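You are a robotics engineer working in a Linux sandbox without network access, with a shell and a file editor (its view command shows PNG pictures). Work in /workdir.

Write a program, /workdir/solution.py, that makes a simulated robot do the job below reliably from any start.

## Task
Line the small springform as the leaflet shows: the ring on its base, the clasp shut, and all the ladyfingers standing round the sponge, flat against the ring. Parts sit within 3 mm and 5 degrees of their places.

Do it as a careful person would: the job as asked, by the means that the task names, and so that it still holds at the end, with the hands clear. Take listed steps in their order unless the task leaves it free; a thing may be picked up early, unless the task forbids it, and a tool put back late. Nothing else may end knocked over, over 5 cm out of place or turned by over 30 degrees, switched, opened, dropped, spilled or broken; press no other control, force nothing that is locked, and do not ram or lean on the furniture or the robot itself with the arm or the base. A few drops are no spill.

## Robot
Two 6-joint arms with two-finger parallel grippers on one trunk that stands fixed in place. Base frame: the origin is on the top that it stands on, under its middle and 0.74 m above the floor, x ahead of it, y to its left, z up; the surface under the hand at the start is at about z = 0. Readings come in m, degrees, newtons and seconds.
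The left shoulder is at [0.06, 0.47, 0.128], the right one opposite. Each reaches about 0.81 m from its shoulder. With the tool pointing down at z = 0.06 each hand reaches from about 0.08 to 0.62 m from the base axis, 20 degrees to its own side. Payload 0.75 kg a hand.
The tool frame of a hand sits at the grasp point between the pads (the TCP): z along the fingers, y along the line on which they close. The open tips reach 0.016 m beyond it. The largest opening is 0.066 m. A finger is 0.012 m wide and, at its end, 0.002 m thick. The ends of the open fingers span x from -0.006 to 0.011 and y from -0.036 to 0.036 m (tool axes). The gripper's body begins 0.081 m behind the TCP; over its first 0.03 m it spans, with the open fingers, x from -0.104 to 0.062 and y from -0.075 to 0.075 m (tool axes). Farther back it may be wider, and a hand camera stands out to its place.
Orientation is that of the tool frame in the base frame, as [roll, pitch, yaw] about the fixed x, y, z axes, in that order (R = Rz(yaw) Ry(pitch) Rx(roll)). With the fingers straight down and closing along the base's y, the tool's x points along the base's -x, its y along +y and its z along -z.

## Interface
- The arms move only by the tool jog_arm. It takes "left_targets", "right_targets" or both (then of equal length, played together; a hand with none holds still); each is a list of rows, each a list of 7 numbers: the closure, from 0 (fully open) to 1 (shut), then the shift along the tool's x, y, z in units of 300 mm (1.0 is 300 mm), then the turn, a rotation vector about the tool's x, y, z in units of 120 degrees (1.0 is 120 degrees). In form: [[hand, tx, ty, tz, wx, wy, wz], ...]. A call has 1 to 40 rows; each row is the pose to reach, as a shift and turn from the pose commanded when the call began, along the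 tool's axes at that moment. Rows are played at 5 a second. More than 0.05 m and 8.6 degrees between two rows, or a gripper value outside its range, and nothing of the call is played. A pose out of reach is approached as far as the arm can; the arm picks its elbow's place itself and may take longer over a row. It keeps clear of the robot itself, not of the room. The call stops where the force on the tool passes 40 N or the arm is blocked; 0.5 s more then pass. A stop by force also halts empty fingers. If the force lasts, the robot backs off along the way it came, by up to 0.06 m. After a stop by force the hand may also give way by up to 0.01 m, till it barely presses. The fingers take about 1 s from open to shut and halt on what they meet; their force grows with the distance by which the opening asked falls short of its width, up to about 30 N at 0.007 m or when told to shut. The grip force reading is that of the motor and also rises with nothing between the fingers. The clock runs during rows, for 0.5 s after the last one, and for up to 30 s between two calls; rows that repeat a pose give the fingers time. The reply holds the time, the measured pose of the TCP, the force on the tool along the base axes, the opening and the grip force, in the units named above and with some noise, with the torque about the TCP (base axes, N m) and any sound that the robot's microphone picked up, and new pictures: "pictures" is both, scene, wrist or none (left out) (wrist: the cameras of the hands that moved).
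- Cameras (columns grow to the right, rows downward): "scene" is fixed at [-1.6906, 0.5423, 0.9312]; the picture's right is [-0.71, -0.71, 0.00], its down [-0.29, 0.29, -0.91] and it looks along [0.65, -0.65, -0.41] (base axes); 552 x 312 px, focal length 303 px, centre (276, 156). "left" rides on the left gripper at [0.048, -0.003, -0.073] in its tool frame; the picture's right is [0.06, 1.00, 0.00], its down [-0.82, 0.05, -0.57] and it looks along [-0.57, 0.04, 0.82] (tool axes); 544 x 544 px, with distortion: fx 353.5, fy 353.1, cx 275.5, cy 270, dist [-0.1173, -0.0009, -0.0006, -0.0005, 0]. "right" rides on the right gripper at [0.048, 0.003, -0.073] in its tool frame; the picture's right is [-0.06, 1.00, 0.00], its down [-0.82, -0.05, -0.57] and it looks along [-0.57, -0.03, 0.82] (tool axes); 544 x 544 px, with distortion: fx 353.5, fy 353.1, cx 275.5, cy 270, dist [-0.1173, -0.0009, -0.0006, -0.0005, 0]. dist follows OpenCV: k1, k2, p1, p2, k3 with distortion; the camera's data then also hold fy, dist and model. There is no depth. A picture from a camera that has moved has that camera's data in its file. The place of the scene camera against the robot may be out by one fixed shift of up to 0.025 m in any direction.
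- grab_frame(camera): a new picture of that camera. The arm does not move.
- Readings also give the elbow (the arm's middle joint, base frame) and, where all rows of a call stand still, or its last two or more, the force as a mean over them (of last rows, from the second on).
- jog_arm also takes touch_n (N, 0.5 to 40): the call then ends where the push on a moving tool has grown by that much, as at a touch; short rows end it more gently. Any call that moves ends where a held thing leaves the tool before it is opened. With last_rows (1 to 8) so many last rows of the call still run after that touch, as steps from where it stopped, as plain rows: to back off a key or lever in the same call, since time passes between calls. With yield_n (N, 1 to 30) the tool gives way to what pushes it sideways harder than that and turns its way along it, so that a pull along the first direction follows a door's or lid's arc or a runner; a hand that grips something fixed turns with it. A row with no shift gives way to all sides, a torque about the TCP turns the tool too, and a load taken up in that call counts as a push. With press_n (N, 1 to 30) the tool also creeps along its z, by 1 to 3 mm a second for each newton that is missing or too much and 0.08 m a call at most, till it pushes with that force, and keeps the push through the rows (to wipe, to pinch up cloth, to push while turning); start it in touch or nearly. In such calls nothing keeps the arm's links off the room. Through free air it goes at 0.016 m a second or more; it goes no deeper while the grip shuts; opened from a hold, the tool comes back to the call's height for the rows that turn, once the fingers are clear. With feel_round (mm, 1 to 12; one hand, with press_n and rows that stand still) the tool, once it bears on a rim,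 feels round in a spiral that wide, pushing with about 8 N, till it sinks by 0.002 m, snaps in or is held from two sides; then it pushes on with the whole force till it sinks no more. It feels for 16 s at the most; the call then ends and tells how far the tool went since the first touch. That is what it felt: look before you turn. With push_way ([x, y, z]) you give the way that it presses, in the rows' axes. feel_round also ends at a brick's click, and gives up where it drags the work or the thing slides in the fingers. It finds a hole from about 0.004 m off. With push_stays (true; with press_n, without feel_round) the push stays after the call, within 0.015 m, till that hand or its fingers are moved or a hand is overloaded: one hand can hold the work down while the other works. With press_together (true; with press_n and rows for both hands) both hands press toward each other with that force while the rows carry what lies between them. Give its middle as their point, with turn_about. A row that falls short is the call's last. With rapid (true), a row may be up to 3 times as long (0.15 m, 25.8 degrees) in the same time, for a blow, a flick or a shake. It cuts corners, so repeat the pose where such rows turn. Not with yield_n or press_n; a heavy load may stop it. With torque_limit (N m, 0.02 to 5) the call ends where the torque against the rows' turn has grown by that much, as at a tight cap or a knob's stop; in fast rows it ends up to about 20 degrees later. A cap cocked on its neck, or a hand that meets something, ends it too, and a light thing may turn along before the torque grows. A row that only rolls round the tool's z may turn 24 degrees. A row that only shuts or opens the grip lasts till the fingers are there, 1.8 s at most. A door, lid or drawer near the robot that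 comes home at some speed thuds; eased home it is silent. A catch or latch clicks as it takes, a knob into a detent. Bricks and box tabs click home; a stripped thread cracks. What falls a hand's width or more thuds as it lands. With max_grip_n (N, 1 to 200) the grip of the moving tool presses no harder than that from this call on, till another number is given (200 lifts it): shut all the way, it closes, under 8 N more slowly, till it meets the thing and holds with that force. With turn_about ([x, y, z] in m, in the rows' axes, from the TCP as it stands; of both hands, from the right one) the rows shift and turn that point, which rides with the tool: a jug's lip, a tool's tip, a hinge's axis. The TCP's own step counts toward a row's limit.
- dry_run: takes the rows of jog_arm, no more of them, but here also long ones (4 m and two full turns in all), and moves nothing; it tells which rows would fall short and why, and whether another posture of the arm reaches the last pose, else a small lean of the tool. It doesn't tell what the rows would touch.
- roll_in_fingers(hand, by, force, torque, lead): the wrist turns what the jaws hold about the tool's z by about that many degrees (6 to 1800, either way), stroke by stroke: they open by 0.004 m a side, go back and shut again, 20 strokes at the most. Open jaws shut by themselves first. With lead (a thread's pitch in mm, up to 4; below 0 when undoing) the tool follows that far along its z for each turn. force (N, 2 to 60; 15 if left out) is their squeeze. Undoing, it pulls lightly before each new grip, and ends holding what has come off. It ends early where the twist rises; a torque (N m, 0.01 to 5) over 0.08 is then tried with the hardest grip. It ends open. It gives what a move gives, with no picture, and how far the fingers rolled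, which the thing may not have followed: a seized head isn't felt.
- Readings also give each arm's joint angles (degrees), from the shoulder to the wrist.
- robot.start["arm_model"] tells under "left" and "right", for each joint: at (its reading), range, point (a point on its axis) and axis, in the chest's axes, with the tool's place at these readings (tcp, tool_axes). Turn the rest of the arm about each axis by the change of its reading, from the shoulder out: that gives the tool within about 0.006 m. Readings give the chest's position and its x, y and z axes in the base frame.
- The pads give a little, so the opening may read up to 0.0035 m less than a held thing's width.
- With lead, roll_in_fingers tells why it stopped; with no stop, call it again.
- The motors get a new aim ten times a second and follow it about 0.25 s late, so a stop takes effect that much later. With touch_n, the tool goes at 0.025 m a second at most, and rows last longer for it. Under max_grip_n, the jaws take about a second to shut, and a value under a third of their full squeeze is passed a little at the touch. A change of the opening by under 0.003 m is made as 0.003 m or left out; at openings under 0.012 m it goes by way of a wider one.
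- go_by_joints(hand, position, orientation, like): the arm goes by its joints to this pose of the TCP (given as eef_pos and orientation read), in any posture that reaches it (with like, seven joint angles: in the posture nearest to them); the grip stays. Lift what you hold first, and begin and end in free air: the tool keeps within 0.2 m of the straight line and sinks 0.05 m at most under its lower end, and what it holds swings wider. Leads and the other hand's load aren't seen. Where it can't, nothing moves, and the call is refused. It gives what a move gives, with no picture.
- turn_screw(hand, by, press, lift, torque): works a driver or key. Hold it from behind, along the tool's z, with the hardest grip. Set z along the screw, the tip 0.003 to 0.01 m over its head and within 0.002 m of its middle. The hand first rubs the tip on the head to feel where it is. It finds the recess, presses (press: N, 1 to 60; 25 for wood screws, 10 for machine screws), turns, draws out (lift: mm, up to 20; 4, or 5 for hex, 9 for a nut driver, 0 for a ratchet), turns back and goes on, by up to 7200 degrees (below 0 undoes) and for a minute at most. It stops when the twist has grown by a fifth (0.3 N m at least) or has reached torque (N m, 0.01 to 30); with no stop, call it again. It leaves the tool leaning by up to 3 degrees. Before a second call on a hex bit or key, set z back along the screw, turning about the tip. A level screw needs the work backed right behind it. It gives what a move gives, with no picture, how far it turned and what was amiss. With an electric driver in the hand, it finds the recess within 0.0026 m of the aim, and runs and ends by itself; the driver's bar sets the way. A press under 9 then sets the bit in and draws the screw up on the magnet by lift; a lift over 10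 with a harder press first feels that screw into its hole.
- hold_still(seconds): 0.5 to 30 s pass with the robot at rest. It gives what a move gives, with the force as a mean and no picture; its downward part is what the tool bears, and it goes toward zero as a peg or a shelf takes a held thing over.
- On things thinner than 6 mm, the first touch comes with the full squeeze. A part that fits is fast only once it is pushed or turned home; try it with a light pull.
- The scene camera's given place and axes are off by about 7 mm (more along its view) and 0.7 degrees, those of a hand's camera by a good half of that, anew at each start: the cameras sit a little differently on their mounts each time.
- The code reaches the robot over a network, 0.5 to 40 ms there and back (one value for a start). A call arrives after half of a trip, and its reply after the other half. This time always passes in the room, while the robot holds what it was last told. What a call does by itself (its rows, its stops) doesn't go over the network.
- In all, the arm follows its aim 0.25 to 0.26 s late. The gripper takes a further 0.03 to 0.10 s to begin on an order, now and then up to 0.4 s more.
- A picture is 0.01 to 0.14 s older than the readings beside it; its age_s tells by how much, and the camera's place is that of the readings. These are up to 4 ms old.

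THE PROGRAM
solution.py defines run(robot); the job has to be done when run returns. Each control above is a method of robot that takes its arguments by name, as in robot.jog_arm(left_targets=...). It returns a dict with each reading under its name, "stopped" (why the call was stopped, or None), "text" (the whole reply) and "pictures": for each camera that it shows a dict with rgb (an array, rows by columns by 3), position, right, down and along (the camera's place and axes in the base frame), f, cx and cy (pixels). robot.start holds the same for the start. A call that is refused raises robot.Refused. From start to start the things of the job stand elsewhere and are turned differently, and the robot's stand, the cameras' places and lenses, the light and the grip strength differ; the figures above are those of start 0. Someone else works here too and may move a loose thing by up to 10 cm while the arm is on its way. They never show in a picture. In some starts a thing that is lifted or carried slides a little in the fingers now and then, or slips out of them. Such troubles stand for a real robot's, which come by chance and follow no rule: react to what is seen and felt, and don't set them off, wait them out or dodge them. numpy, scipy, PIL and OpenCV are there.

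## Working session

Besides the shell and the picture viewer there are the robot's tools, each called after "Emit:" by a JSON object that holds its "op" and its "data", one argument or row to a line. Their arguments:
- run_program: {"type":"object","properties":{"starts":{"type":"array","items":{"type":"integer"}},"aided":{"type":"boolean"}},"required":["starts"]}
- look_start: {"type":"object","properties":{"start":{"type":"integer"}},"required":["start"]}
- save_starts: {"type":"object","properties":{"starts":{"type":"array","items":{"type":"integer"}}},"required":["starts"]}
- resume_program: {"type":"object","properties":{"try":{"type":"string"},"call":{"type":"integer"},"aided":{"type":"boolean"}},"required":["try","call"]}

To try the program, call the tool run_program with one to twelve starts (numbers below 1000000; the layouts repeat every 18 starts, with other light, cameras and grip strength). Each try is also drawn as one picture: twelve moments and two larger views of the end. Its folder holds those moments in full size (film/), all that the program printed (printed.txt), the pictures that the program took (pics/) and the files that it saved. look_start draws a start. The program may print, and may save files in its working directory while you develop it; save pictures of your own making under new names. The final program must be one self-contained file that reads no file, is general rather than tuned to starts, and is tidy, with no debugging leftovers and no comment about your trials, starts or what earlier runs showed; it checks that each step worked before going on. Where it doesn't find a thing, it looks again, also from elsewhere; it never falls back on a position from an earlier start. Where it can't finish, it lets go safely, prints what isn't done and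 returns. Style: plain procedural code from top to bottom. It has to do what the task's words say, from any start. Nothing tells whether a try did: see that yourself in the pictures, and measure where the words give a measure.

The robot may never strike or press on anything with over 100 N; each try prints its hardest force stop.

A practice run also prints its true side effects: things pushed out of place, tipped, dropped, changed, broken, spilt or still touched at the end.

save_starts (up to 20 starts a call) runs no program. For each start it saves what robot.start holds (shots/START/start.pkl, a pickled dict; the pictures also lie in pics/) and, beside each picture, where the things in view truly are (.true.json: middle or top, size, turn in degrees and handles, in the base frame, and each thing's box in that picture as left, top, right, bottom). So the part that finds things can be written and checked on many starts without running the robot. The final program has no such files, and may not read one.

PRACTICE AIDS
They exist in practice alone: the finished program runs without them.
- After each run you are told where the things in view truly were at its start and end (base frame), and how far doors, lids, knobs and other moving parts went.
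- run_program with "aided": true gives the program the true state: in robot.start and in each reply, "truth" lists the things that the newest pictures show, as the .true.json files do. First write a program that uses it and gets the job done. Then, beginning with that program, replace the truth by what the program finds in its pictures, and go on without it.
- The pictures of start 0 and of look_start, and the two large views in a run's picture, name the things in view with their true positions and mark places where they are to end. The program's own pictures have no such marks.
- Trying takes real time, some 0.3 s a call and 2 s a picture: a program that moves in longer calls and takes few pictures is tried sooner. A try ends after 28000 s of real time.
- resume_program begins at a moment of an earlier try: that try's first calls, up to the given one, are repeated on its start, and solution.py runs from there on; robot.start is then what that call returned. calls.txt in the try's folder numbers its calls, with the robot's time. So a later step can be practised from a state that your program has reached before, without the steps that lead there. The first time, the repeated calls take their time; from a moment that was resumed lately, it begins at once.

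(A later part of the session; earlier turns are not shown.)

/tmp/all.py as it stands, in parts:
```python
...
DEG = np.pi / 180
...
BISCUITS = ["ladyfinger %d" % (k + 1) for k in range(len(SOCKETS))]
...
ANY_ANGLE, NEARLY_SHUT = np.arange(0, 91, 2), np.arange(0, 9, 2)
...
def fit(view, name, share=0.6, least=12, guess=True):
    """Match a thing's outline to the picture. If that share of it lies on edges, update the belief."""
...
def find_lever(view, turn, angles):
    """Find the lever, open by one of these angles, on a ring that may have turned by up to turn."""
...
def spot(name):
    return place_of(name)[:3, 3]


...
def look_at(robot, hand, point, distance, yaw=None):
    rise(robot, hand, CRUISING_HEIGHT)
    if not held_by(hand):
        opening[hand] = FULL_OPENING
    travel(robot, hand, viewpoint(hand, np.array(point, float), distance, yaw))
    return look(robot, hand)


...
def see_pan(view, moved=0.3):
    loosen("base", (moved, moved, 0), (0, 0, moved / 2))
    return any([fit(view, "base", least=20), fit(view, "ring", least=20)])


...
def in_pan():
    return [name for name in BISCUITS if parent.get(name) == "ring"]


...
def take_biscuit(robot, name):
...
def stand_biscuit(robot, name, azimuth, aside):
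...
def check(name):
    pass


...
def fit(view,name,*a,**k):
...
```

```bash
cd /workdir/dev; cat p3_find.py p4_pan.py
```

```text
# ---------------------------------------------------------------- looking round

def begin(robot):
    """Take the first readings, and learn from the fingers how the cameras sit."""
    belief[:], spread[:] = 0, 0
    parent.clear()
    take_readings(robot.start)
    for hand in HANDS:
        picture = robot.start["pictures"][hand]
        spread[INDEX[hand], INDEX[hand]] = ARM_SIGMA ** 2
        mount[hand] = inverse(forward(hand, joints[hand])) @ picture_pose(picture)
        last_look[hand], opening[hand], sag[hand] = joints[hand], FULL_OPENING, JOINT_SAG
        aim[hand] = forward(hand, joints[hand] - JOINT_SAG)
        attach(hand + " fingers", hand, np.eye(4), 0.1, 0.1)
        fit(view_of(picture, hand), hand + " fingers")


def need(condition, complaint):
    if not condition:
        raise Trouble(complaint)


def spot(name):
    return place_of(name)[:3, 3]


def held_by(hand):
    return next((name for name in ["ring"] + BISCUITS if parent.get(name) == hand), None)


def within_reach(hand, goal):
    """The goal, drawn toward the shoulder if it is too far off."""
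    back = flat(*(5 * unit(shoulder(hand)[:2] - goal[:2, 3])))
    for _ in range(20):
        if np.linalg.norm(wrist_of(hand, reading_for(hand, goal))) < MAX_STRETCH - 2:
            break
        goal = back @ goal
    return goal


def rise(robot, hand, height):
    here = tool_pose(hand)
    if here[2, 3] < height - 8:
        move(robot, hand, within_reach(hand, raised(here, height - here[2, 3])), 15)


def travel(robot, hand, goal, height=CRUISING_HEIGHT):
    """Go to a pose by way of a height that clears everything on the table."""
    rise(robot, hand, height)
    if goal[2, 3] < height - 8:
        move(robot, hand, within_reach(hand, raised(goal, height - goal[2, 3])))
    move(robot, hand, goal)


def park(robot, hand):
    travel(robot, hand, pointing_down(290, -440 * SIDE[hand], 230, 0))


def viewpoint(hand, point, distance, yaw=None):
    """A tool pose from which the camera sees the point, from as nearly above as the arm allows."""
    outward = bearing(point - shoulder(hand))
    for pitch in np.array([-17, -12, -6, 0, 6, 12, 20, 30, 40]) * DEG:
        for turn in (outward if yaw is None else yaw, outward):
            frame = pointing_down(0, 0, 0, turn, pitch)
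            frame[:3, 3] = point - apply(frame @ mount[hand], distance * unit(np.array([0, -0.33, 1])))
            if in_reach(hand, frame, 4):
                return frame
    raise Trouble("the %s camera cannot be brought over %s" % (hand, np.round(point)))


def look_at(robot, hand, point, distance, yaw=None):
    rise(robot, hand, CRUISING_HEIGHT)
    if not held_by(hand):
        opening[hand] = FULL_OPENING
    travel(robot, hand, viewpoint(hand, np.array(point, float), distance, yaw))
    return look(robot, hand)


def find(robot, hand, name):
    """Look for a thing where it last was, then over one part of the table after another."""
    for x, y in [spot(name)[:2] for known in parent if known == name and not parent[name]] + SEARCH_PLACES[name]:
        if find_in(look_at(robot, hand, (x, y, 0), 330), name, (x, y), 180):
            return
    raise Trouble("the %s was not found" % name)


def see_pan(view, moved=0.3):
    loosen("base", (moved, moved, 0), (0, 0, moved / 2))
    return any([fit(view, "base", least=20), fit(view, "ring", least=20)])


def survey_pan(robot, hand, angles):
    """Find the pan anew, and how its clasp is turned."""
    outward = bearing(spot("base") - shoulder(hand))
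    for turn in (0, 70, -70):
        view = look_at(robot, hand, spot("base"), 290, outward + turn * DEG)
        if not (see_pan(view, 3) or find_in(view, "base", spot("base"), 130)):
            find(robot, hand, "base")
        elif find_lever(view, 180, angles):
            return view
    raise Trouble("the clasp was not found")


# ---------------------------------------------------------------- the ring and its clasp

def pinch(x, y, z, yaw, pitch=0.0):
    """The tool pose that has the middle of the pads at this point."""
    return pointing_down(x, y, z, yaw, pitch) @ pose((-PAD_MIDDLE, 0, 0))


def wall_grip(azimuth, side, pitch=0.0, radius=RING_INSIDE + 0.7):
    """A pose astride the ring's wall, in the ring's frame."""
    return flat(0, 0, 0, azimuth) @ pinch(radius, 0, WALL_GRIP_HEIGHT, side * np.pi / 2, pitch)


def ring_seat():
    """Where the ring is to sit, with its clasp where the left hand can work it."""
    return flat(*spot("base")[:2], FLANGE_TOP, bearing(shoulder("left") - spot("base")) + 125 * DEG)


def choose_wall_grip(hand, ring_poses, azimuths):
    for pitch in (0, 15, 30):
        for azimuth in azimuths:
            for side in (-1, 1):
                hold = wall_grip(azimuth * DEG, side, pitch * DEG)
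                if all(in_reach(hand, raised(ring @ hold, 45), 6) for ring in ring_poses):
                    return hold
    raise Trouble("the ring cannot be taken within the %s arm's reach" % hand)


def take_ring(robot):
    find(robot, "left", "ring")
    outward = bearing(spot("ring") - shoulder("left"))
    for turn in (0, 70, -70):
        view = look_at(robot, "left", spot("ring"), 280, outward + turn * DEG)
        need(fit(view, "ring") or find_in(view, "ring", spot("ring"), 130), "the ring has been moved")
        if find_lever(view, 180, np.arange(78, 91, 2)):
            break
    else:
        raise Trouble("the clasp was not found")
    hold = choose_wall_grip("left", [place_of("ring"), ring_seat()], (-150, -170, -40, 160, -15))
    opening["left"] = 30
    travel(robot, "left", raised(place_of("ring") @ hold, 45))
    for height in (28, 0):
        need(fit(look(robot, "left"), "ring"), "the ring has been moved")
        move(robot, "left", raised(place_of("ring") @ hold, height), 8)
    need(fit(look(robot, "left"), "ring"), "the ring has been moved")
    grip(robot, "left", 0)
    need(0.8 < width["left"] < 6, "the ring is not between the fingers")
    attach("ring", "left", relative("ring", "left"), 1.5, 1.5)


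def see_held_ring(robot):
    view = look(robot, "left")
    for slide in (0.3, 4):
        loosen("ring", slide, slide)
        if width["left"] > 0.8 and fit(view, "ring"):
            fit(view, "lever")
            return view
    raise Trouble("the ring has slipped")


def lower_ring(robot):
    """Carry the ring over the base and lower it, looking at both after each step."""
    rise(robot, "left", WALL_GRIP_HEIGHT + 50)
    see_held_ring(robot)
    for height in (45, 30, 20, 11, 4, -2):
        held = relative("ring", "left")
        move(robot, "left", raised(ring_seat(), height) @ inverse(held), 15 if height > 40 else 5, held[:3, 3])
        view = see_held_ring(robot)
        if height > 10 and not fit(view, "base"):
            find(robot, "left", "base")
            raise Trouble("the base has been moved")
    grip(robot, "left", 18)
    attach("ring", "base", relative("ring", "base"), 2, 2)
    rise(robot, "left", 110)


def ring_is_seated():
    ring = relative("ring", "base")
    return np.linalg.norm(ring[:3, 3] - (0, 0, FLANGE_TOP)) < 2.5 and lean(ring) < 2 * DEG


def set_ring_on_base(robot):
    if "base" not in parent:
        find(robot, "left", "base")
    if parent.get("ring") != "left":
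        take_ring(robot)
    lower_ring(robot)
    see_pan(look(robot, "left"), 1)
    need(see_pan(look_at(robot, "left", spot("base"), 240)) and ring_is_seated(), "the ring does not sit on the base")
    ring = relative("ring", "base")
    attach("ring", "base", flat(*ring[:2, 3], FLANGE_TOP, heading(ring)), (0.5, 0.5, 0.1), (0.05, 0.05, 2))


def come_astride(robot, hand, hold, gap, angles):
    """Bring the open fingers down on both sides of the pan's wall."""
    opening[hand] = gap
    travel(robot, hand, raised(place_of("ring") @ hold, 45), 95)
    view = look(robot, hand)
    need(see_pan(view), "the pan has been moved")
    if len(angles):
        need(find_lever(view, 8, angles), "the clasp was not found")
    move(robot, hand, raised(place_of("ring") @ hold, 28), 8)
    need(see_pan(look(robot, hand)), "the pan has been moved")
    move(robot, hand, place_of("ring") @ hold, 8)
    need(relative(hand, "ring")[2, 3] < hold[2, 3] + 4, "the fingers did not get down beside the wall")


def lever_push(angle, spin):
    """Tool pose and opening with one finger behind the lever and the other just inside the wall."""
    touch = apply(lever_pose(angle), (37, 1.5, 0))
    radius = np.hypot(*touch[:2])
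    gap = radius - RING_INSIDE + 5
    return wall_grip(bearing(touch) + 6.5 / radius - spin, 1, 0, radius - gap / 2), gap


def swing_lever(robot):
    """Push the lever round till it snaps over. The ring turns along a little, and the hand follows it."""
    start = clasp_angle()
    come_astride(robot, "left", *lever_push(start, -6 * DEG), start / DEG + np.arange(-4, 5, 2))
    for angle in np.linspace(start, 12 * DEG, 8)[1:]:
        hold, opening["left"] = lever_push(angle, 0.22 * (start - angle))
        move(robot, "left", place_of("ring") @ hold, 4)
    grip(robot, "left", opening["left"] + 6)
    rise(robot, "left", 100)
    view = look(robot, "left")
    need(see_pan(view, 4) and find_lever(view, 40, ANY_ANGLE), "the clasp was not found")
    need(clasp_angle() < 12 * DEG, "the lever did not swing over")


def shut_clasp(robot):
    """Swing the lever to the wall, then pinch its end against the wall till it clicks."""
    survey_pan(robot, "left", ANY_ANGLE)
    sounds.clear()
    if clasp_angle() > 12 * DEG:
        swing_lever(robot)
    come_astride(robot, "left", pinch(-32.5, -63.5, WALL_GRIP_HEIGHT, -17 * DEG), 38, NEARLY_SHUT)
    grip(robot, "left", 0, rows=6)
    grip(robot, "left", 34)
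    rise(robot, "left", 100)
    view = look(robot, "left")
    need(see_pan(view, 2) and find_lever(view, 12, NEARLY_SHUT), "the clasp was not found")
    clicked = any("click" in sound for sound in sounds)
    need(clasp_angle() < (5 if clicked else 1) * DEG, "the clasp did not click shut")


# ---------------------------------------------------------------- sliding the pan to the right hand

def room_at(points):
    """How far a pan standing at these points is from the rack and from the robot's post."""
    beside = np.abs((points - spot("rack")[:2]) @ place_of("rack")[:2, :2]) - RACK_HALF
    return np.minimum(np.linalg.norm(beside.clip(0), axis=-1) - FLANGE_RADIUS,
                      np.linalg.norm(points, axis=-1) - POST_CLEARANCE)


def plan_slide():
    """A way with one bend to a free spot that both hands reach."""
    start = spot("base")[:2]
    grid = np.mgrid[130:341:10, -160:161:10].reshape(2, -1).T.astype(float)
    left, right = (np.linalg.norm(grid - shoulder(hand)[:2], axis=1) for hand in HANDS)
    merit = 4 * room_at(grid).clip(None, 30) - (right - 420).clip(0) - 2 * (left - 570).clip(0)
    goal = grid[np.argmax(merit - 0.05 * np.linalg.norm(grid - start, axis=1))]
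    parts = np.linspace(0.1, 1, 10)[:, None, None]
    room = room_at(np.vstack([start + parts * (grid - start), goal + parts * (grid - goal)])).min(0)
    length = np.linalg.norm(grid - start, axis=1) + np.linalg.norm(grid - goal, axis=1)
    return grid[np.argmax(10 * room.clip(None, 30) - length)], goal


def bring_pan(robot):
    """Slide the pan by its wall till the right hand reaches all round it."""
    if "rack" not in parent:
        find_rack(robot)
    if np.linalg.norm((spot("base") - shoulder("right"))[:2]) > PAN_REACH:
        park(robot, "right")
        survey_pan(robot, "left", NEARLY_SHUT)
        stops = [flat(x, y, FLANGE_TOP - 1, heading(place_of("ring"))) for x, y in plan_slide()]
        nearest = (bearing(shoulder("left") - stops[-1][:3, 3]) - heading(stops[-1])) / DEG
        azimuths = sorted(range(-55, 225, 10), key=lambda azimuth: abs(wrap((azimuth - nearest) * DEG)))
        come_astride(robot, "left", choose_wall_grip("left", [place_of("ring")] + stops, azimuths), 18, ())
        grip(robot, "left", 0)
        hold, base = relative("left", "ring"), relative("base", "left")
        try:
            for stop in stops:
                start = tool_pose("left")[:3, 3]
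                way = (stop @ hold)[:2, 3] - start[:2]
                for part in np.linspace(1, 0, int(np.linalg.norm(way) / 40) + 2)[1:]:
                    move(robot, "left", flat(*(-part * way)) @ stop @ hold, 8)
        finally:
            base = tool_pose("left") @ base
            attach("base", None, flat(*base[:2, 3], 0, heading(base)), (3, 3, 0.2), (0.05, 0.05, 3))
            loosen("ring", (1, 1, 0), 0)
        grip(robot, "left", 18)
        rise(robot, "left", 110)
        need(see_pan(look(robot, "left")), "the pan did not slide along")
    park(robot, "left")
```

```bash
cd /workdir/dev; cat p5_line.py; cat dbg.py har.py mk.py off.py x4.py
```

```text
# ---------------------------------------------------------------- the ladyfingers

def socket_pose(name):
    return flat(*SOCKETS[BISCUITS.index(name)], RACK_FLOOR + BISCUIT_HALF[2], np.pi / 2)


def find_rack(robot):
    first = "rack" not in parent
    find(robot, "right", "rack")
    for name in BISCUITS if first else ():
        attach(name, "rack", socket_pose(name), (0.5, 0.5, 0.2), 0.5)
    need(fit(look_at(robot, "right", spot("rack"), 260, heading(place_of("rack")) + np.pi / 2), "rack"),
         "the rack has been moved")


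def biscuit_grip(frame):
    """The tool pose that holds a standing ladyfinger by its faces, with the camera toward the robot."""
    holds = [frame @ pinch(0, 0, BISCUIT_GRIP_HEIGHT, yaw) for yaw in (0, np.pi)]
    return min(holds, key=lambda hold: hold[0, 0] + 0.2 * hold[1, 0] - 3 * in_reach("right", hold, 6))


def slot_pose(azimuth, radius=SLOT_RADIUS):
    return place_of("ring") @ flat(0, 0, 0, azimuth) @ flat(radius, 0, FLOOR_TOP - FLANGE_TOP + BISCUIT_HALF[2], np.pi / 2)


def in_pan():
    return [name for name in BISCUITS if parent.get(name) == "ring"]


def see_held(view, name):
    for slide in (0.1, 3):
        loosen(name, (slide, 0.1, slide), (0.2, 2 * slide, 0.2))
        if width["right"] > 5 and fit(view, name):
            return
    raise Trouble(name + " has slipped")


def take_biscuit(robot, name):
    opening["right"] = 26
    travel(robot, "right", raised(biscuit_grip(place_of(name)), 45))
    for height in (22, 0):
        view = look(robot, "right")
        need(fit(view, "rack") and fit(view, name), name + " is not where it was")
        move(robot, "right", raised(biscuit_grip(place_of(name)), height), 8)
    grip(robot, "right", 0, BISCUIT_FORCE)
    need(6 < width["right"] < 13, name + " is not between the fingers")
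    attach(name, "right", relative(name, "right"), (0.5, 1, 0.3), (1, 0.5, 1))
    rise(robot, "right", CARRYING_HEIGHT)


def stand_biscuit(robot, name, azimuth, aside):
    for height, inward, off in ((90, 3, 1), (52, 3, 1), (36, 1.5, 0.7), (23, 0, 0.4), (11, 0, 0.2), (0, 0, 0)):
        held = relative(name, "right")
        slot = raised(slot_pose(azimuth + off * aside / SLOT_RADIUS, SLOT_RADIUS - inward * (1 if aside else 0.4)), height)
        goal = min((slot @ flat(0, 0, 0, yaw) @ inverse(held) for yaw in (0, np.pi)),
                   key=lambda frame: -frame[:3, 0] @ biscuit_grip(slot_pose(azimuth))[:3, 0])
        move(robot, "right", goal, 20 if height > 60 else 6, apply(held, (0, 0, -BISCUIT_HALF[2])))
        if height in (90, 52, 23, 0):
            view = look(robot, "right")
            see_held(view, name)
            need(see_pan(view, 0.1) or height < 30, "the pan has been moved")
            check(name)
    grip(robot, "right", 22, BISCUIT_FORCE)
    attach(name, "ring", relative(name, "ring"), (1, 1, 1), 2)
    rise(robot, "right", CRUISING_HEIGHT)
    view = look(robot, "right")
    see_pan(view)
    fit(view, name)
    check(name)


def check(name):
    pass


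def line_pan(robot):
    survey_pan(robot, "right", NEARLY_SHUT)
    for k, name in enumerate(BISCUITS):
        take_biscuit(robot, name)
        stand_biscuit(robot, name, (15 + 30 * k - (0.25 * (k - 5) if k < 11 else 0)) * DEG, 3 if k < 11 else 0)


def run(robot):
    begin(robot)
    for step in (set_ring_on_base, shut_clasp, bring_pan, line_pan):
        step(robot)
    park(robot, "right")

# ================= development hooks (not part of the final program)
import pickle as _pk, sys as _sys, time as _time, os as _os, traceback as _tb
np.set_printoptions(precision=2,suppress=True,linewidth=220)
DBG=dict(views=[],fits=[],calls=0,t=0,out=None,truth=None)
def say(*a):
    if DBG['out'] is None: DBG['out']=open('say.txt','a')
    print('[c%d v%d t%.0f]'%(DBG['calls'],len(DBG['views'])-1,DBG['t']),*a,file=DBG['out']); DBG['out'].flush()
def six(F):
    t=twist(F); return '(%.1f %.1f %.1f | %.1f %.1f %.1f)'%(*t[:3],*(t[3:]/DEG))
def desc(F): return '(%.1f %.1f %.1f yaw %.1f lean %.1f)'%(*F[:3,3],heading(F)/DEG,lean(F)/DEG)
def snapshot(): return dict(mem=remember(),tabs={k:dict(globals()[k]) for k in ('joints','width','opening','aim','sag','mount','last_look')})
def restore(s):
    recall(s['mem'])
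    for k,v in s['tabs'].items(): globals()[k].clear(); globals()[k].update(v)
_view_of=view_of
def view_of(picture,hand):
    v=_view_of(picture,hand)
    DBG['views'].append(dict(picture=picture,hand=hand,fits=[],call=DBG['calls'],truth=DBG['truth'],tool=tool_pose(hand),snap=snapshot()))
    return v
_fit=fit
def fit(view,name,*a,**k):
    loc={}
    def prof(frame,ev,arg):
        if ev=='return' and frame.f_code is _fit.__code__: loc.update(frame.f_locals)
        return prof
    def tr(frame,ev,arg):
        if frame.f_code is _fit.__code__: frame.f_trace_lines=False; return prof
    p0=visible_edges(view,name)[0]; F0=in_camera(view,name)
    rec=DBG['views'][-1]
    if not rec['fits']: rec['snap']=snapshot()
    _sys.settrace(tr)
    try: ok=_fit(view,name,*a,**k)
    finally: _sys.settrace(None)
    f=dict(name=name,ok=ok,p0=p0,args=(a,k))
    if 'miss' in loc and len(loc['pixels'])==len(loc['miss']):
        good=loc['found']&(np.abs(loc['miss'])<1.3); f.update(p=loc['pixels'],good=good,place=place_of(name),rel=relative(name,parent[name]),parent=parent[name])
        say('  fit',name,'OK' if ok else 'FAIL','n%d q%.2f chi%.0f'%(len(good),good.mean(),loc['pull']@loc['doubt']@loc['pull']),'d%.1f'%np.linalg.norm((inverse(F0)@in_camera(view,name))[:3,3]),(six if parent[name] in HANDS else desc)(relative(name,parent[name])),parent[name] or '')
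    else: say('  fit',name,'unseen',len(p0))
    rec['fits'].append(f); rec['tool']=tool_pose(view['hand'])
    return ok
def overlay(rec,k=1.0,marks=True):
    im=cv2.resize(rec['picture']['rgb'][:,:,::-1],None,fx=k,fy=k,interpolation=cv2.INTER_AREA if k<1 else cv2.INTER_CUBIC)
    for f in rec['fits'] if marks else []:
        if 'p' in f:
            for p,g in zip(f['p'],f['good']): cv2.circle(im,tuple(int(x) for x in ((p+.5)*k-.5)*16),14,((0,255,0) if f['ok'] else (0,255,255)) if g else (0,0,255),-1,cv2.LINE_AA,4)
        if not f['ok']:
            for p in f['p0']: cv2.circle(im,tuple(int(x) for x in ((p+.5)*k-.5)*16),10,(255,0,255),-1,cv2.LINE_AA,4)
    return im

class Spy:
    def __init__(s,r): s.r=r; s.start=r.start; s.Refused=r.Refused; s.calls=[]; DBG['truth']=r.start.get('truth')
    def __getattr__(s,n):
        def f(**k):
            s.calls.append(dict(n=n,k=k,snap=snapshot(),no=DBG['calls']+1))
            r=getattr(s.r,n)(**k); DBG['calls']+=1; DBG['t']=r.get('time',DBG['t'])
            if r.get('truth'): DBG['truth']=r['truth']
            s.calls[-1]['r']={a:b for a,b in r.items() if a!='pictures'}
            if n!='grab_frame':
                DBG['last']=r
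                x=[l for l in r['text'].split('\n') if not l.startswith(('time','left_','right_','chest')) and 'joints allow' not in l]
                if x or r['stopped']: say('!!',r['stopped'],x)
            return r
        return f
_move=move
def move(robot,hand,goal,*a,**k):
    try: _move(robot,hand,goal,*a,**k)
    finally:
        T=tool_pose(hand); tip=k.get('tip',(0,0,FINGERTIP)); r=DBG.get('last',robot.start)
        say('move',hand,goal[:3,3].round(1),'yaw %.0f'%(wrap(heading(goal)+np.pi)/DEG),'err',(apply(T,tip)-apply(goal,tip)).round(1),(twist(T@inverse(goal))[3:]/DEG).round(1),'F',r[hand+'_ft_force'],'w %.1f'%width[hand])
_grip=grip
def grip(robot,hand,*a,**k):
    _grip(robot,hand,*a,**k); r=DBG['last']; say('grip',hand,a,k,'w %.1f'%width[hand],'f',r[hand+'_finger_force'],'F',r[hand+'_ft_force'])
def tell(*names):
    say('   TRUTH',*['%s %s y%.0f %s;'%(t['name'].split()[-1],[round(x*1000) for x in t['centre']],t.get('yaw',0),t.get('tilt',t.get('now'))) for t in DBG['truth'] or [] if t['name'].split()[-1] in names])
def check(name):
    F=relative(name,'ring'); T=DBG['truth'] or []; r=[t for t in T if t['name'].endswith('pan ring')]; msg=''
    az=bearing(F[:3,3]); ax=flat(0,0,0,-az)[:3,:3]@F[:3,2]
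    if r:
        R=inverse(flat(*np.array(r[0]['centre'][:2])*1000,0,r[0]['yaw']*DEG)); B=[(apply(R,np.array(t['centre'])*1000),t) for t in T if t['name']=='ladyfinger']
        if B: p,t=min(B,key=lambda b:np.linalg.norm(b[0]-F[:3,3])); msg='TRUE r %.1f az %.1f z %.0f tilt %s'%(np.hypot(*p[:2]),bearing(p)/DEG,p[2],t['tilt'])
    say('   CHECK',name,'r %.1f az %.1f z %.1f out %.1f tang %.1f yaw %.1f'%(np.hypot(*F[:2,3]),az/DEG,F[2,3]+3,ax[0]/DEG,ax[1]/DEG,wrap(2*(heading(F)-az-np.pi/2))/2/DEG),msg)
_print=print
def print(*a,**k):
    if 'file' not in k: say('PRINT',*a)
    _print(*a,**k)
_run=globals().get('run')
def run(robot):
    spy=Spy(robot)
    try:
        if 'SNAP' in globals():
            import base64,zlib; restore(_pk.loads(zlib.decompress(base64.b64decode(SNAP)))); take_readings(robot.start) if robot.start.get('left_eef_pos') else 0; DBG['calls']=SNAPNO
        globals().get('experiment',_run)(spy)
    except Exception: say(_tb.format_exc()); _print(_tb.format_exc()[-600:])
    spy.calls.append(dict(n='end',snap=snapshot(),no=DBG['calls']+1))
    for rec in DBG['views']:
        rec['picture']=dict(rec['picture'],rgb=cv2.imencode('.png',rec['picture']['rgb'])[1])
    import gzip
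    with gzip.open('log.pkz','wb',1) as f: _pk.dump(dict(views=DBG['views'],calls=spy.calls),f)
"""mk.py [exp.py|-|final] [run call]"""
import sys,glob,pickle,gzip,base64,zlib
src=''.join(open(f).read() for f in sorted(glob.glob('/workdir/dev/p[0-9]_*.py')))
a=sys.argv[1:]
if a[:1]==['final']: src=src.rstrip()+'\n'
else:
    src+=open('/workdir/dev/dbg.py').read()+open('/workdir/dev/har.py').read()
    if a and a[0]!='-': src+=open(a[0]).read()
    if len(a)>1:
        L=pickle.load(gzip.open(glob.glob('/workdir/runs/'+(a[1].replace('.','_start') if '.' in a[1] else a[1]+'*'))[0]+'/log.pkz')); c=[c for c in L['calls'] if c['no']==int(a[2])+1][0]
        src+='\nSNAPNO=%s\nSNAP=%r\n'%(a[2],base64.b64encode(zlib.compress(pickle.dumps(c['snap']))))
compile(src,'s','exec'); open('/workdir/solution.py','w').write(src)
import sys,pickle,glob,time,os
src=''.join(open(f).read() for f in sorted(glob.glob('/workdir/dev/p[0-9]_*.py')))+open('/workdir/dev/dbg.py').read()
open('/tmp/all.py','w').write(src)
exec(compile(src,'/tmp/all.py','exec'))
DBG['out']=sys.stdout
from plot import sheet,panel
def show(recs,n=4,k=0.75,H=544,marks=True,labels=None):
    ims=[]
    for i,r in enumerate(recs):
        im=overlay(r,k,marks)[:int(H*k)].copy(); cv2.putText(im,str(labels[i] if labels else i),(3,im.shape[0]-6),0,0.5,(0,255,255),1); ims.append(im)
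    sheet(ims,n,'/workdir/pics/a.png')
def load(run):
    import gzip
    L=pickle.load(gzip.open(rundir(run)+'/log.pkz'))
    for v in L['views']: v['picture']['rgb']=cv2.imdecode(v['picture']['rgb'],1)
    return L
def rundir(run): return '/workdir/runs/'+run.replace('.','_start') if '.' in run else glob.glob(f'/workdir/runs/{run}*')[0]
def runs(*pre): return [os.path.basename(d).replace('_start','.') for p in pre for d in (sorted(glob.glob(f'/workdir/runs/{p}*')) if '.' not in p else [rundir(p)]) if os.path.exists(d+'/log.pkz')]

def experiment(robot):
    begin(robot)
    for step in (set_ring_on_base, shut_clasp, bring_pan):
        for k in range(3):
            try: step(robot); break
            except Trouble as t:
                say('TROUBLE',t); rise(robot,'left',135)
            finally: tell('base','ring','clasp')
        else: return
    survey_pan(robot,'right',NEARLY_SHUT); tell('base','ring','clasp')
    for yaw in (0,90):
        v=look_at(robot,'right',apply(place_of('ring'),(-10,-50,40)),170,yaw*DEG); see_pan(v); find_lever(v,10,NEARLY_SHUT)
```

View /workdir/start0/pics/000_left.png

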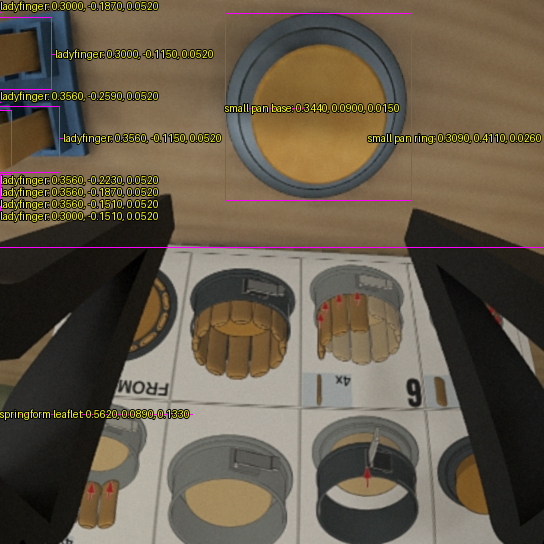

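```bash
cd /workdir; ls; ls runs pics shots | head -100; cat dev/sm.py dev/sv.py dev/v4.py dev/plot.py; cat start0/pics/*.true.json 2>/dev/null | head -50; ls start0/pics shots/0 shots/0/pics
```

```text
dev
pics
runs
shots
solution.py
start0
tab.py
pics:
a.png
all.png
allsc.png

runs:
002_start1
003_start0
004_start0
004_start4
005_start0
006_start0
007_start4
008_start4
009_start4
010_start4
011_start4
012_start0
012_start1
012_start10
012_start2
012_start3
012_start5

shots:
0
1
10
11
12
13
14
15
16
17
2
3
4
5
6
7
8
9
"""sm.py ncols scale height run:i,j,a-b ... [nomarks] [gamma]"""
exec(open('/workdir/dev/off.py').read())
R=[];lab=[]
for a in sys.argv[4:]:
    if ':' not in a: continue
    run,ids=a.split(':'); V=load(run.replace('.','_start')+'/../'+run.replace('.','_start') if 0 else run)['views']
    for x in ids.split(','):
        x=list(map(int,x.split('-')))
        for i in range(x[0],min(x[-1]+1,len(V))):
            if 'gamma' in sys.argv: V[i]['picture']['rgb']=(255*(V[i]['picture']['rgb']/255)**0.6).astype(np.uint8)
            R.append(V[i]); lab.append(f'{run}:{i}')
show(R,int(sys.argv[1]),float(sys.argv[2]),int(sys.argv[3]),'nomarks' not in sys.argv,lab)
"""sv.py run ncols scale height [indices a-b] [nomarks]"""
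exec(open('/workdir/dev/off.py').read())
V=load(sys.argv[1])['views']; I=[]
for a in sys.argv[5:]:
    if a[0].isdigit(): a=list(map(int,a.split('-'))); I+=range(a[0],min(a[-1]+1,len(V)))
I=I or range(len(V))
show([V[i] for i in I],int(sys.argv[2]),float(sys.argv[3]),int(sys.argv[4]),'nomarks' not in sys.argv,list(I))
exec(open('off.py').read())
ims=[]
for run in runs('011','012'):
    L=load(run)
    for i,r in enumerate(L['views']):
        f=[f for f in r['fits'] if f['name']=='lever' and 'p' in f]
        if not f: continue
        c=f[0]['p'].mean(0); s=max(np.ptp(f[0]['p'],axis=0).max()*0.8,30); k=100/s
        M=np.array([[k,0,100-k*c[0]],[0,k,100-k*c[1]]]); im=cv2.warpAffine(r['picture']['rgb'][:,:,::-1],M,(200,200),flags=cv2.INTER_CUBIC)
        for p,g in zip(f[0]['p'],f[0]['good']): cv2.circle(im,tuple(int(x) for x in M@np.r_[p,1]),1,(0,255,0) if g else (0,0,255),-1)
        cv2.putText(im,f'{run}:{i}',(3,195),0,0.45,(0,255,255)); ims.append(im)
sheet(ims,9)
import numpy as np, cv2
COL=[(200,60,0),(0,140,0),(0,0,220),(180,0,180),(0,150,220),(120,120,0),(0,0,0)]
def panel(series,w=400,h=300,title='',lines=True):
    im=np.full((h,w,3),255,np.uint8)
    X=np.concatenate([np.ravel(s[0]) for s in series]); Y=np.concatenate([np.ravel(s[1]) for s in series])
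    x0,x1,y0,y1=X.min(),X.max()+1e-9,Y.min(),Y.max()+1e-9
    for k,(x,y) in enumerate(series):
        P=np.c_[45+(np.array(x)-x0)/(x1-x0)*(w-55),h-20-(np.array(y)-y0)/(y1-y0)*(h-40)].round().astype(np.int32)
        if lines: cv2.polylines(im,[P],False,COL[k%7],1,cv2.LINE_AA)
        for p in P: cv2.circle(im,tuple(map(int,p)),1 if lines else 2,COL[k%7],-1)
    for t,p in [(title,(50,12)),('%.2f'%y1,(0,24)),('%.2f'%y0,(0,h-20)),('%.2f'%x0,(40,h-4)),('%.2f'%x1,(w-50,h-4))]: cv2.putText(im,t,p,0,0.4,(0,0,0),1,cv2.LINE_AA)
    return im
def sheet(ims,n,name='../pics/a.png'):
    ims=list(ims)
    while len(ims)%n: ims.append(np.zeros_like(ims[0]))
    cv2.imwrite(name,np.vstack([np.hstack(ims[i:i+n]) for i in range(0,len(ims),n)]))
shots/0:
pics
start.pkl

shots/0/pics:
000_left.json
000_left.png
000_left.true.json
000_right.json
000_right.png
000_right.true.json
000_scene.json
000_scene.png
000_scene.true.json

start0/pics:
000_left.json
000_left.png
000_right.json
000_right.png
000_scene.json
000_scene.png
```

```bash
cd /workdir; tail -40 runs/012_start2/say.txt; tail -5 runs/012_start2/calls.txt
```

```text
[c84 v32 t106]   fit ring OK n117 q0.87 chi10 d0.3 (0.6 0.9 3.6 yaw -128.7 lean 0.1) base
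[c84 v32 t106]   fit ring OK n116 q0.87 chi1 d0.5 (0.3 0.7 3.7 yaw -130.2 lean 0.1) base
[c84 v32 t106]   fit lever OK n30 q0.77 chi1 d0.2 (12.0 -68.5 28.0 yaw -179.3 lean 0.0) ring
[c85 v32 t109] move left [360.7  98.   91.5] yaw 2 err [0.9 1.5 2.1] [-0.3 -0.   0.3] F [4.6, -5.7, 0.8] w 18.2
[c86 v33 t109]   fit base OK n90 q0.87 chi7 d2.6 (356.9 35.8 -0.1 yaw 7.0 lean 0.0) 
[c86 v33 t109]   fit ring unseen 16
[c87 v33 t110] move left [359.2  98.6  74.5] yaw 2 err [-0.3 -0.2 -1.3] [-0.2  0.1  0.1] F [0.7, -0.9, 3.3] w 18.2
[c88 v34 t110]   fit base OK n67 q0.75 chi0 d0.2 (356.8 35.8 -0.1 yaw 7.0 lean 0.0) 
[c88 v34 t110]   fit ring OK n24 q1.00 chi3 d0.3 (0.4 0.7 3.7 yaw -130.2 lean 0.1) base
[c89 v34 t112] move left [360.   99.2  46.5] yaw 2 err [ 0.2 -0.1 -0.9] [-0.3  0.  -0.1] F [0.5, -1.5, 3.4] w 18.2
[c90 v34 t114] grip left (0,) {} w 2.2 f 33.2 F [-2.0, 0.7, 3.2]
[c91 v34 t115] move left [330.4  85.3  43.1] yaw 2 err [4.9 2.1 1.7] [ 0.1 -0.3  0.4] F [7.0, -8.3, -0.2] w 2.2
[c92 v34 t117] move left [301.   71.   43.1] yaw 2 err [1.6 0.8 2.1] [-0.  -0.3  0.6] F [6.9, -7.7, 1.1] w 2.2
[c93 v34 t119] move left [271.6  56.7  43.1] yaw 2 err [3.5 0.6 2.3] [-0.3 -0.5  0.3] F [7.3, -5.7, 3.5] w 2.2
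[c94 v34 t120] move left [242.1  42.4  43.1] yaw 2 err [0.8 0.7 2.4] [-0.  -0.5  0.1] F [-0.2, 7.7, 3.8] w 2.2
[c95 v34 t122] move left [212.5  17.8  43.1] yaw 2 err [1.8 0.1 3. ] [ 0.3 -0.4  0.1] F [1.2, 10.6, 6.9] w 2.2
[c96 v34 t124] move left [182.1  -7.6  43.1] yaw 2 err [4.6 0.6 3.3] [ 0.  -0.6  0.4] F [2.3, 11.5, 9.8] w 2.2
[c97 v34 t127] grip left (18,) {} w 18.2 f 0.1 F [-0.4, 2.4, -0.7]
[c98 v34 t129] move left [186.3  -6.9 110. ] yaw 2 err [-13.6  -2.9 -10.8] [ 0.9  0.3 -1.8] F [0.3, -0.5, -5.5] w 18.2
[c99 v35 t129]   fit base OK n96 q0.67 chi13 d3.0 (184.6 -68.6 0.2 yaw 7.2 lean 0.0) 
[c99 v35 t129]   fit ring OK n45 q0.93 chi3 d1.9 (-0.4 -1.0 3.7 yaw -130.3 lean 0.1) base
[c100 v35 t130] move left [172.1 -10.  135. ] yaw 0 err [-5.5 -0.3 -5.6] [ 0.5  0.1 -0.6] F [-0.2, 0.3, -3.8] w 18.2
[c101 v35 t135] move left [290. 440. 230.] yaw 0 err [-4.8  2.7  3.3] [-0.4 -0.5 -0.3] F [-3.7, -0.6, -3.4] w 18.2
[c101 v35 t135]    TRUTH base [174, -72, 15] y143 0; ring [173, -73, 29] y-126 0;
[c102 v35 t139] move right [ 154.7 -157.4  185.2] yaw 73 err [-1.2 -4.  -9.5] [-1.5  0.3 -0.4] F [-1.8, -7.2, -3.2] w 66.0
[c103 v36 t139]   fit base OK n131 q0.93 chi11 d14.5 (182.1 -70.5 0.2 yaw 7.2 lean 0.0) 
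[c103 v36 t139]   fit ring OK n115 q0.97 chi6 d0.5 (-0.7 -1.0 3.6 yaw -130.3 lean 0.1) base
[c103 v36 t139]   fit ring OK n115 q0.98 chi0 d0.1 (-0.8 -1.0 3.6 yaw 34.7 lean 0.1) base
[c103 v36 t139]   fit lever OK n30 q0.60 chi0 d0.1 (12.0 -68.5 28.0 yaw -178.8 lean 0.0) ring
[c103 v36 t139]    TRUTH base [174, -72, 15] y143 0; ring [173, -73, 29] y-126 0; clasp [124, -21, 31] y0 0.0;
[c104 v36 t142] move right [ 178.3 -115.3  129.1] yaw 0 err [-1.2  3.8 -1.5] [-0.1  0.3  0.1] F [-1.6, -7.8, -2.6] w 66.0
[c105 v37 t142]   fit base OK n82 q0.99 chi9 d3.4 (181.8 -70.1 0.2 yaw 4.8 lean 0.0) 
[c105 v37 t142]   fit ring OK n53 q0.98 chi4 d0.5 (-0.9 -1.2 3.8 yaw 34.9 lean 0.1) base
[c105 v37 t142]   fit ring OK n54 q0.98 chi1 d0.2 (-1.0 -1.2 3.9 yaw 40.4 lean 0.1) base
[c105 v37 t142]   fit lever FAIL n23 q0.30 chi0 d0.0 (12.0 -68.5 28.0 yaw -172.0 lean 0.0) ring
[c106 v37 t145] move right [ 204.8 -143.3  129.3] yaw 90 err [1.5 1.2 3.4] [ 0.6 -0.7 -0.1] F [2.3, 6.9, 0.4] w 66.0
[c107 v38 t145]   fit base OK n127 q0.98 chi3 d1.0 (181.2 -71.0 0.2 yaw 4.9 lean 0.0) 
[c107 v38 t145]   fit ring OK n100 q0.97 chi4 d0.3 (-0.8 -1.2 3.7 yaw 34.8 lean 0.1) base
[c107 v38 t145]   fit ring OK n100 q0.96 chi0 d0.1 (-0.8 -1.2 3.6 yaw 38.8 lean 0.1) base
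[c107 v38 t145]   fit lever FAIL n30 q0.53 chi1 d0.0 (12.0 -68.5 28.0 yaw -176.0 lean 0.0) ring
103 138.6 s grab_frame
104 141.6 s jog_arm
105 141.6 s grab_frame
106 145.0 s jog_arm
107 145.0 s grab_frame
```

```bash
cd /workdir/dev; cat > x5.py <<'EOF'

def experiment(robot):
    v=look_at(robot,'right',spot('base'),260); see_pan(v,3); find_lever(v,10,NEARLY_SHUT)
    for k, name in enumerate(BISCUITS[:3]):
        take_biscuit(robot, name)
        stand_biscuit(robot, name, (15 + 30 * k) * DEG, 3)
    v=look_at(robot,'right',spot('base'),260); see_pan(v)
    for n in in_pan(): fit(v,n); check(n)
EOF
python3 mk.py x5.py 012.2 101
```

```text
(no output)
```

Emit:
{"op": "resume_program", "data": {
  "try": "012_start2",
  "call": 101,
  "aided": true
}}

```text
start 2: the program ran to its end; ended at 211 s after 64 calls; force stops 0; side effects: none; picture: runs/013_start2/film.png
truly, at the start (base frame, m): small pan base middle [0.329, 0.025, 0.015], turned 135.0 degrees; small pan ring middle [0.371, 0.248, 0.026], turned -91.0 degrees; ladyfinger middle [0.407, -0.296, 0.052], turned -167.0 degrees; ladyfinger middle [0.399, -0.261, 0.052], turned -167.0 degrees; ladyfinger middle [0.391, -0.226, 0.052], turned -167.0 degrees; ladyfinger middle [0.383, -0.191, 0.052], turned -167.0 degrees; ladyfinger middle [0.375, -0.156, 0.052], turned -167.0 degrees; ladyfinger middle [0.368, -0.121, 0.052], turned -167.0 degrees; ladyfinger middle [0.352, -0.309, 0.052], turned -167.0 degrees; ladyfinger middle [0.344, -0.273, 0.052], turned -167.0 degrees; ladyfinger middle [0.336, -0.238, 0.052], turned -167.0 degrees; ladyfinger middle [0.329, -0.203, 0.052], turned -167.0 degrees; ladyfinger middle [0.321, -0.168, 0.052], turned -167.0 degrees; ladyfinger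 middle [0.313, -0.133, 0.052], turned -167.0 degrees; striped tea towel middle [0.37, -0.43, 0.023], its own corners [[0.37, -0.462, 0.001], [0.48, -0.37, 0.009], [0.367, -0.375, 0.039], [0.214, -0.519, 0.001]], 21% lying open; springform leaflet middle [0.586, 0.119, 0.133], turned -86.0 degrees
truly, at the end (base frame, m): small pan base middle [0.174, -0.072, 0.015], turned 143.0 degrees; small pan ring middle [0.173, -0.073, 0.029], turned -126.0 degrees; ladyfinger middle [0.398, -0.262, 0.052], turned -166.0 degrees; ladyfinger middle [0.39, -0.227, 0.052], turned -166.0 degrees; ladyfinger middle [0.381, -0.192, 0.052], turned -166.0 degrees; ladyfinger middle [0.373, -0.157, 0.052], turned -167.0 degrees; ladyfinger middle [0.365, -0.122, 0.052], turned -167.0 degrees; ladyfinger middle [0.335, -0.24, 0.052], turned -166.0 degrees; ladyfinger middle [0.208, -0.115, 0.049], turned -139.0 degrees; ladyfinger middle [0.181, -0.117, 0.047], turned -167.0 degrees; ladyfinger middle [0.154, -0.124, 0.049], turned 160.0 degrees; small pan clasp middle [0.124, -0.021, 0.031], turned to 0.0 degrees (shut 0.0, open 90.0); biscuit rack middle [0.358, -0.216, 0.015], turned -76.0 degrees; striped tea towel middle [0.37, -0.43, 0.023], its own corners [[0.37, -0.462, 0.001], [0.48, -0.37, 0.009], [0.367, -0.375, 0.039], [0.214, -0.519, 0.001]], 21% lying open
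truly, parts that move: small pan clasp turns from 0 (shut) to 90 (open) degrees: 90 at the start, -0 to 90 on the way, 0 at the end; cream bakery box lid turns from 90 (shut) to 0 (open) degrees: 0 at the start, 0 to 0 on the way, 0 at the end; cream bakery box right lid wing turns from 90 (shut) to 0 (open) degrees: 0 at the start, 0 to 0 on the way, 0 at the end
```

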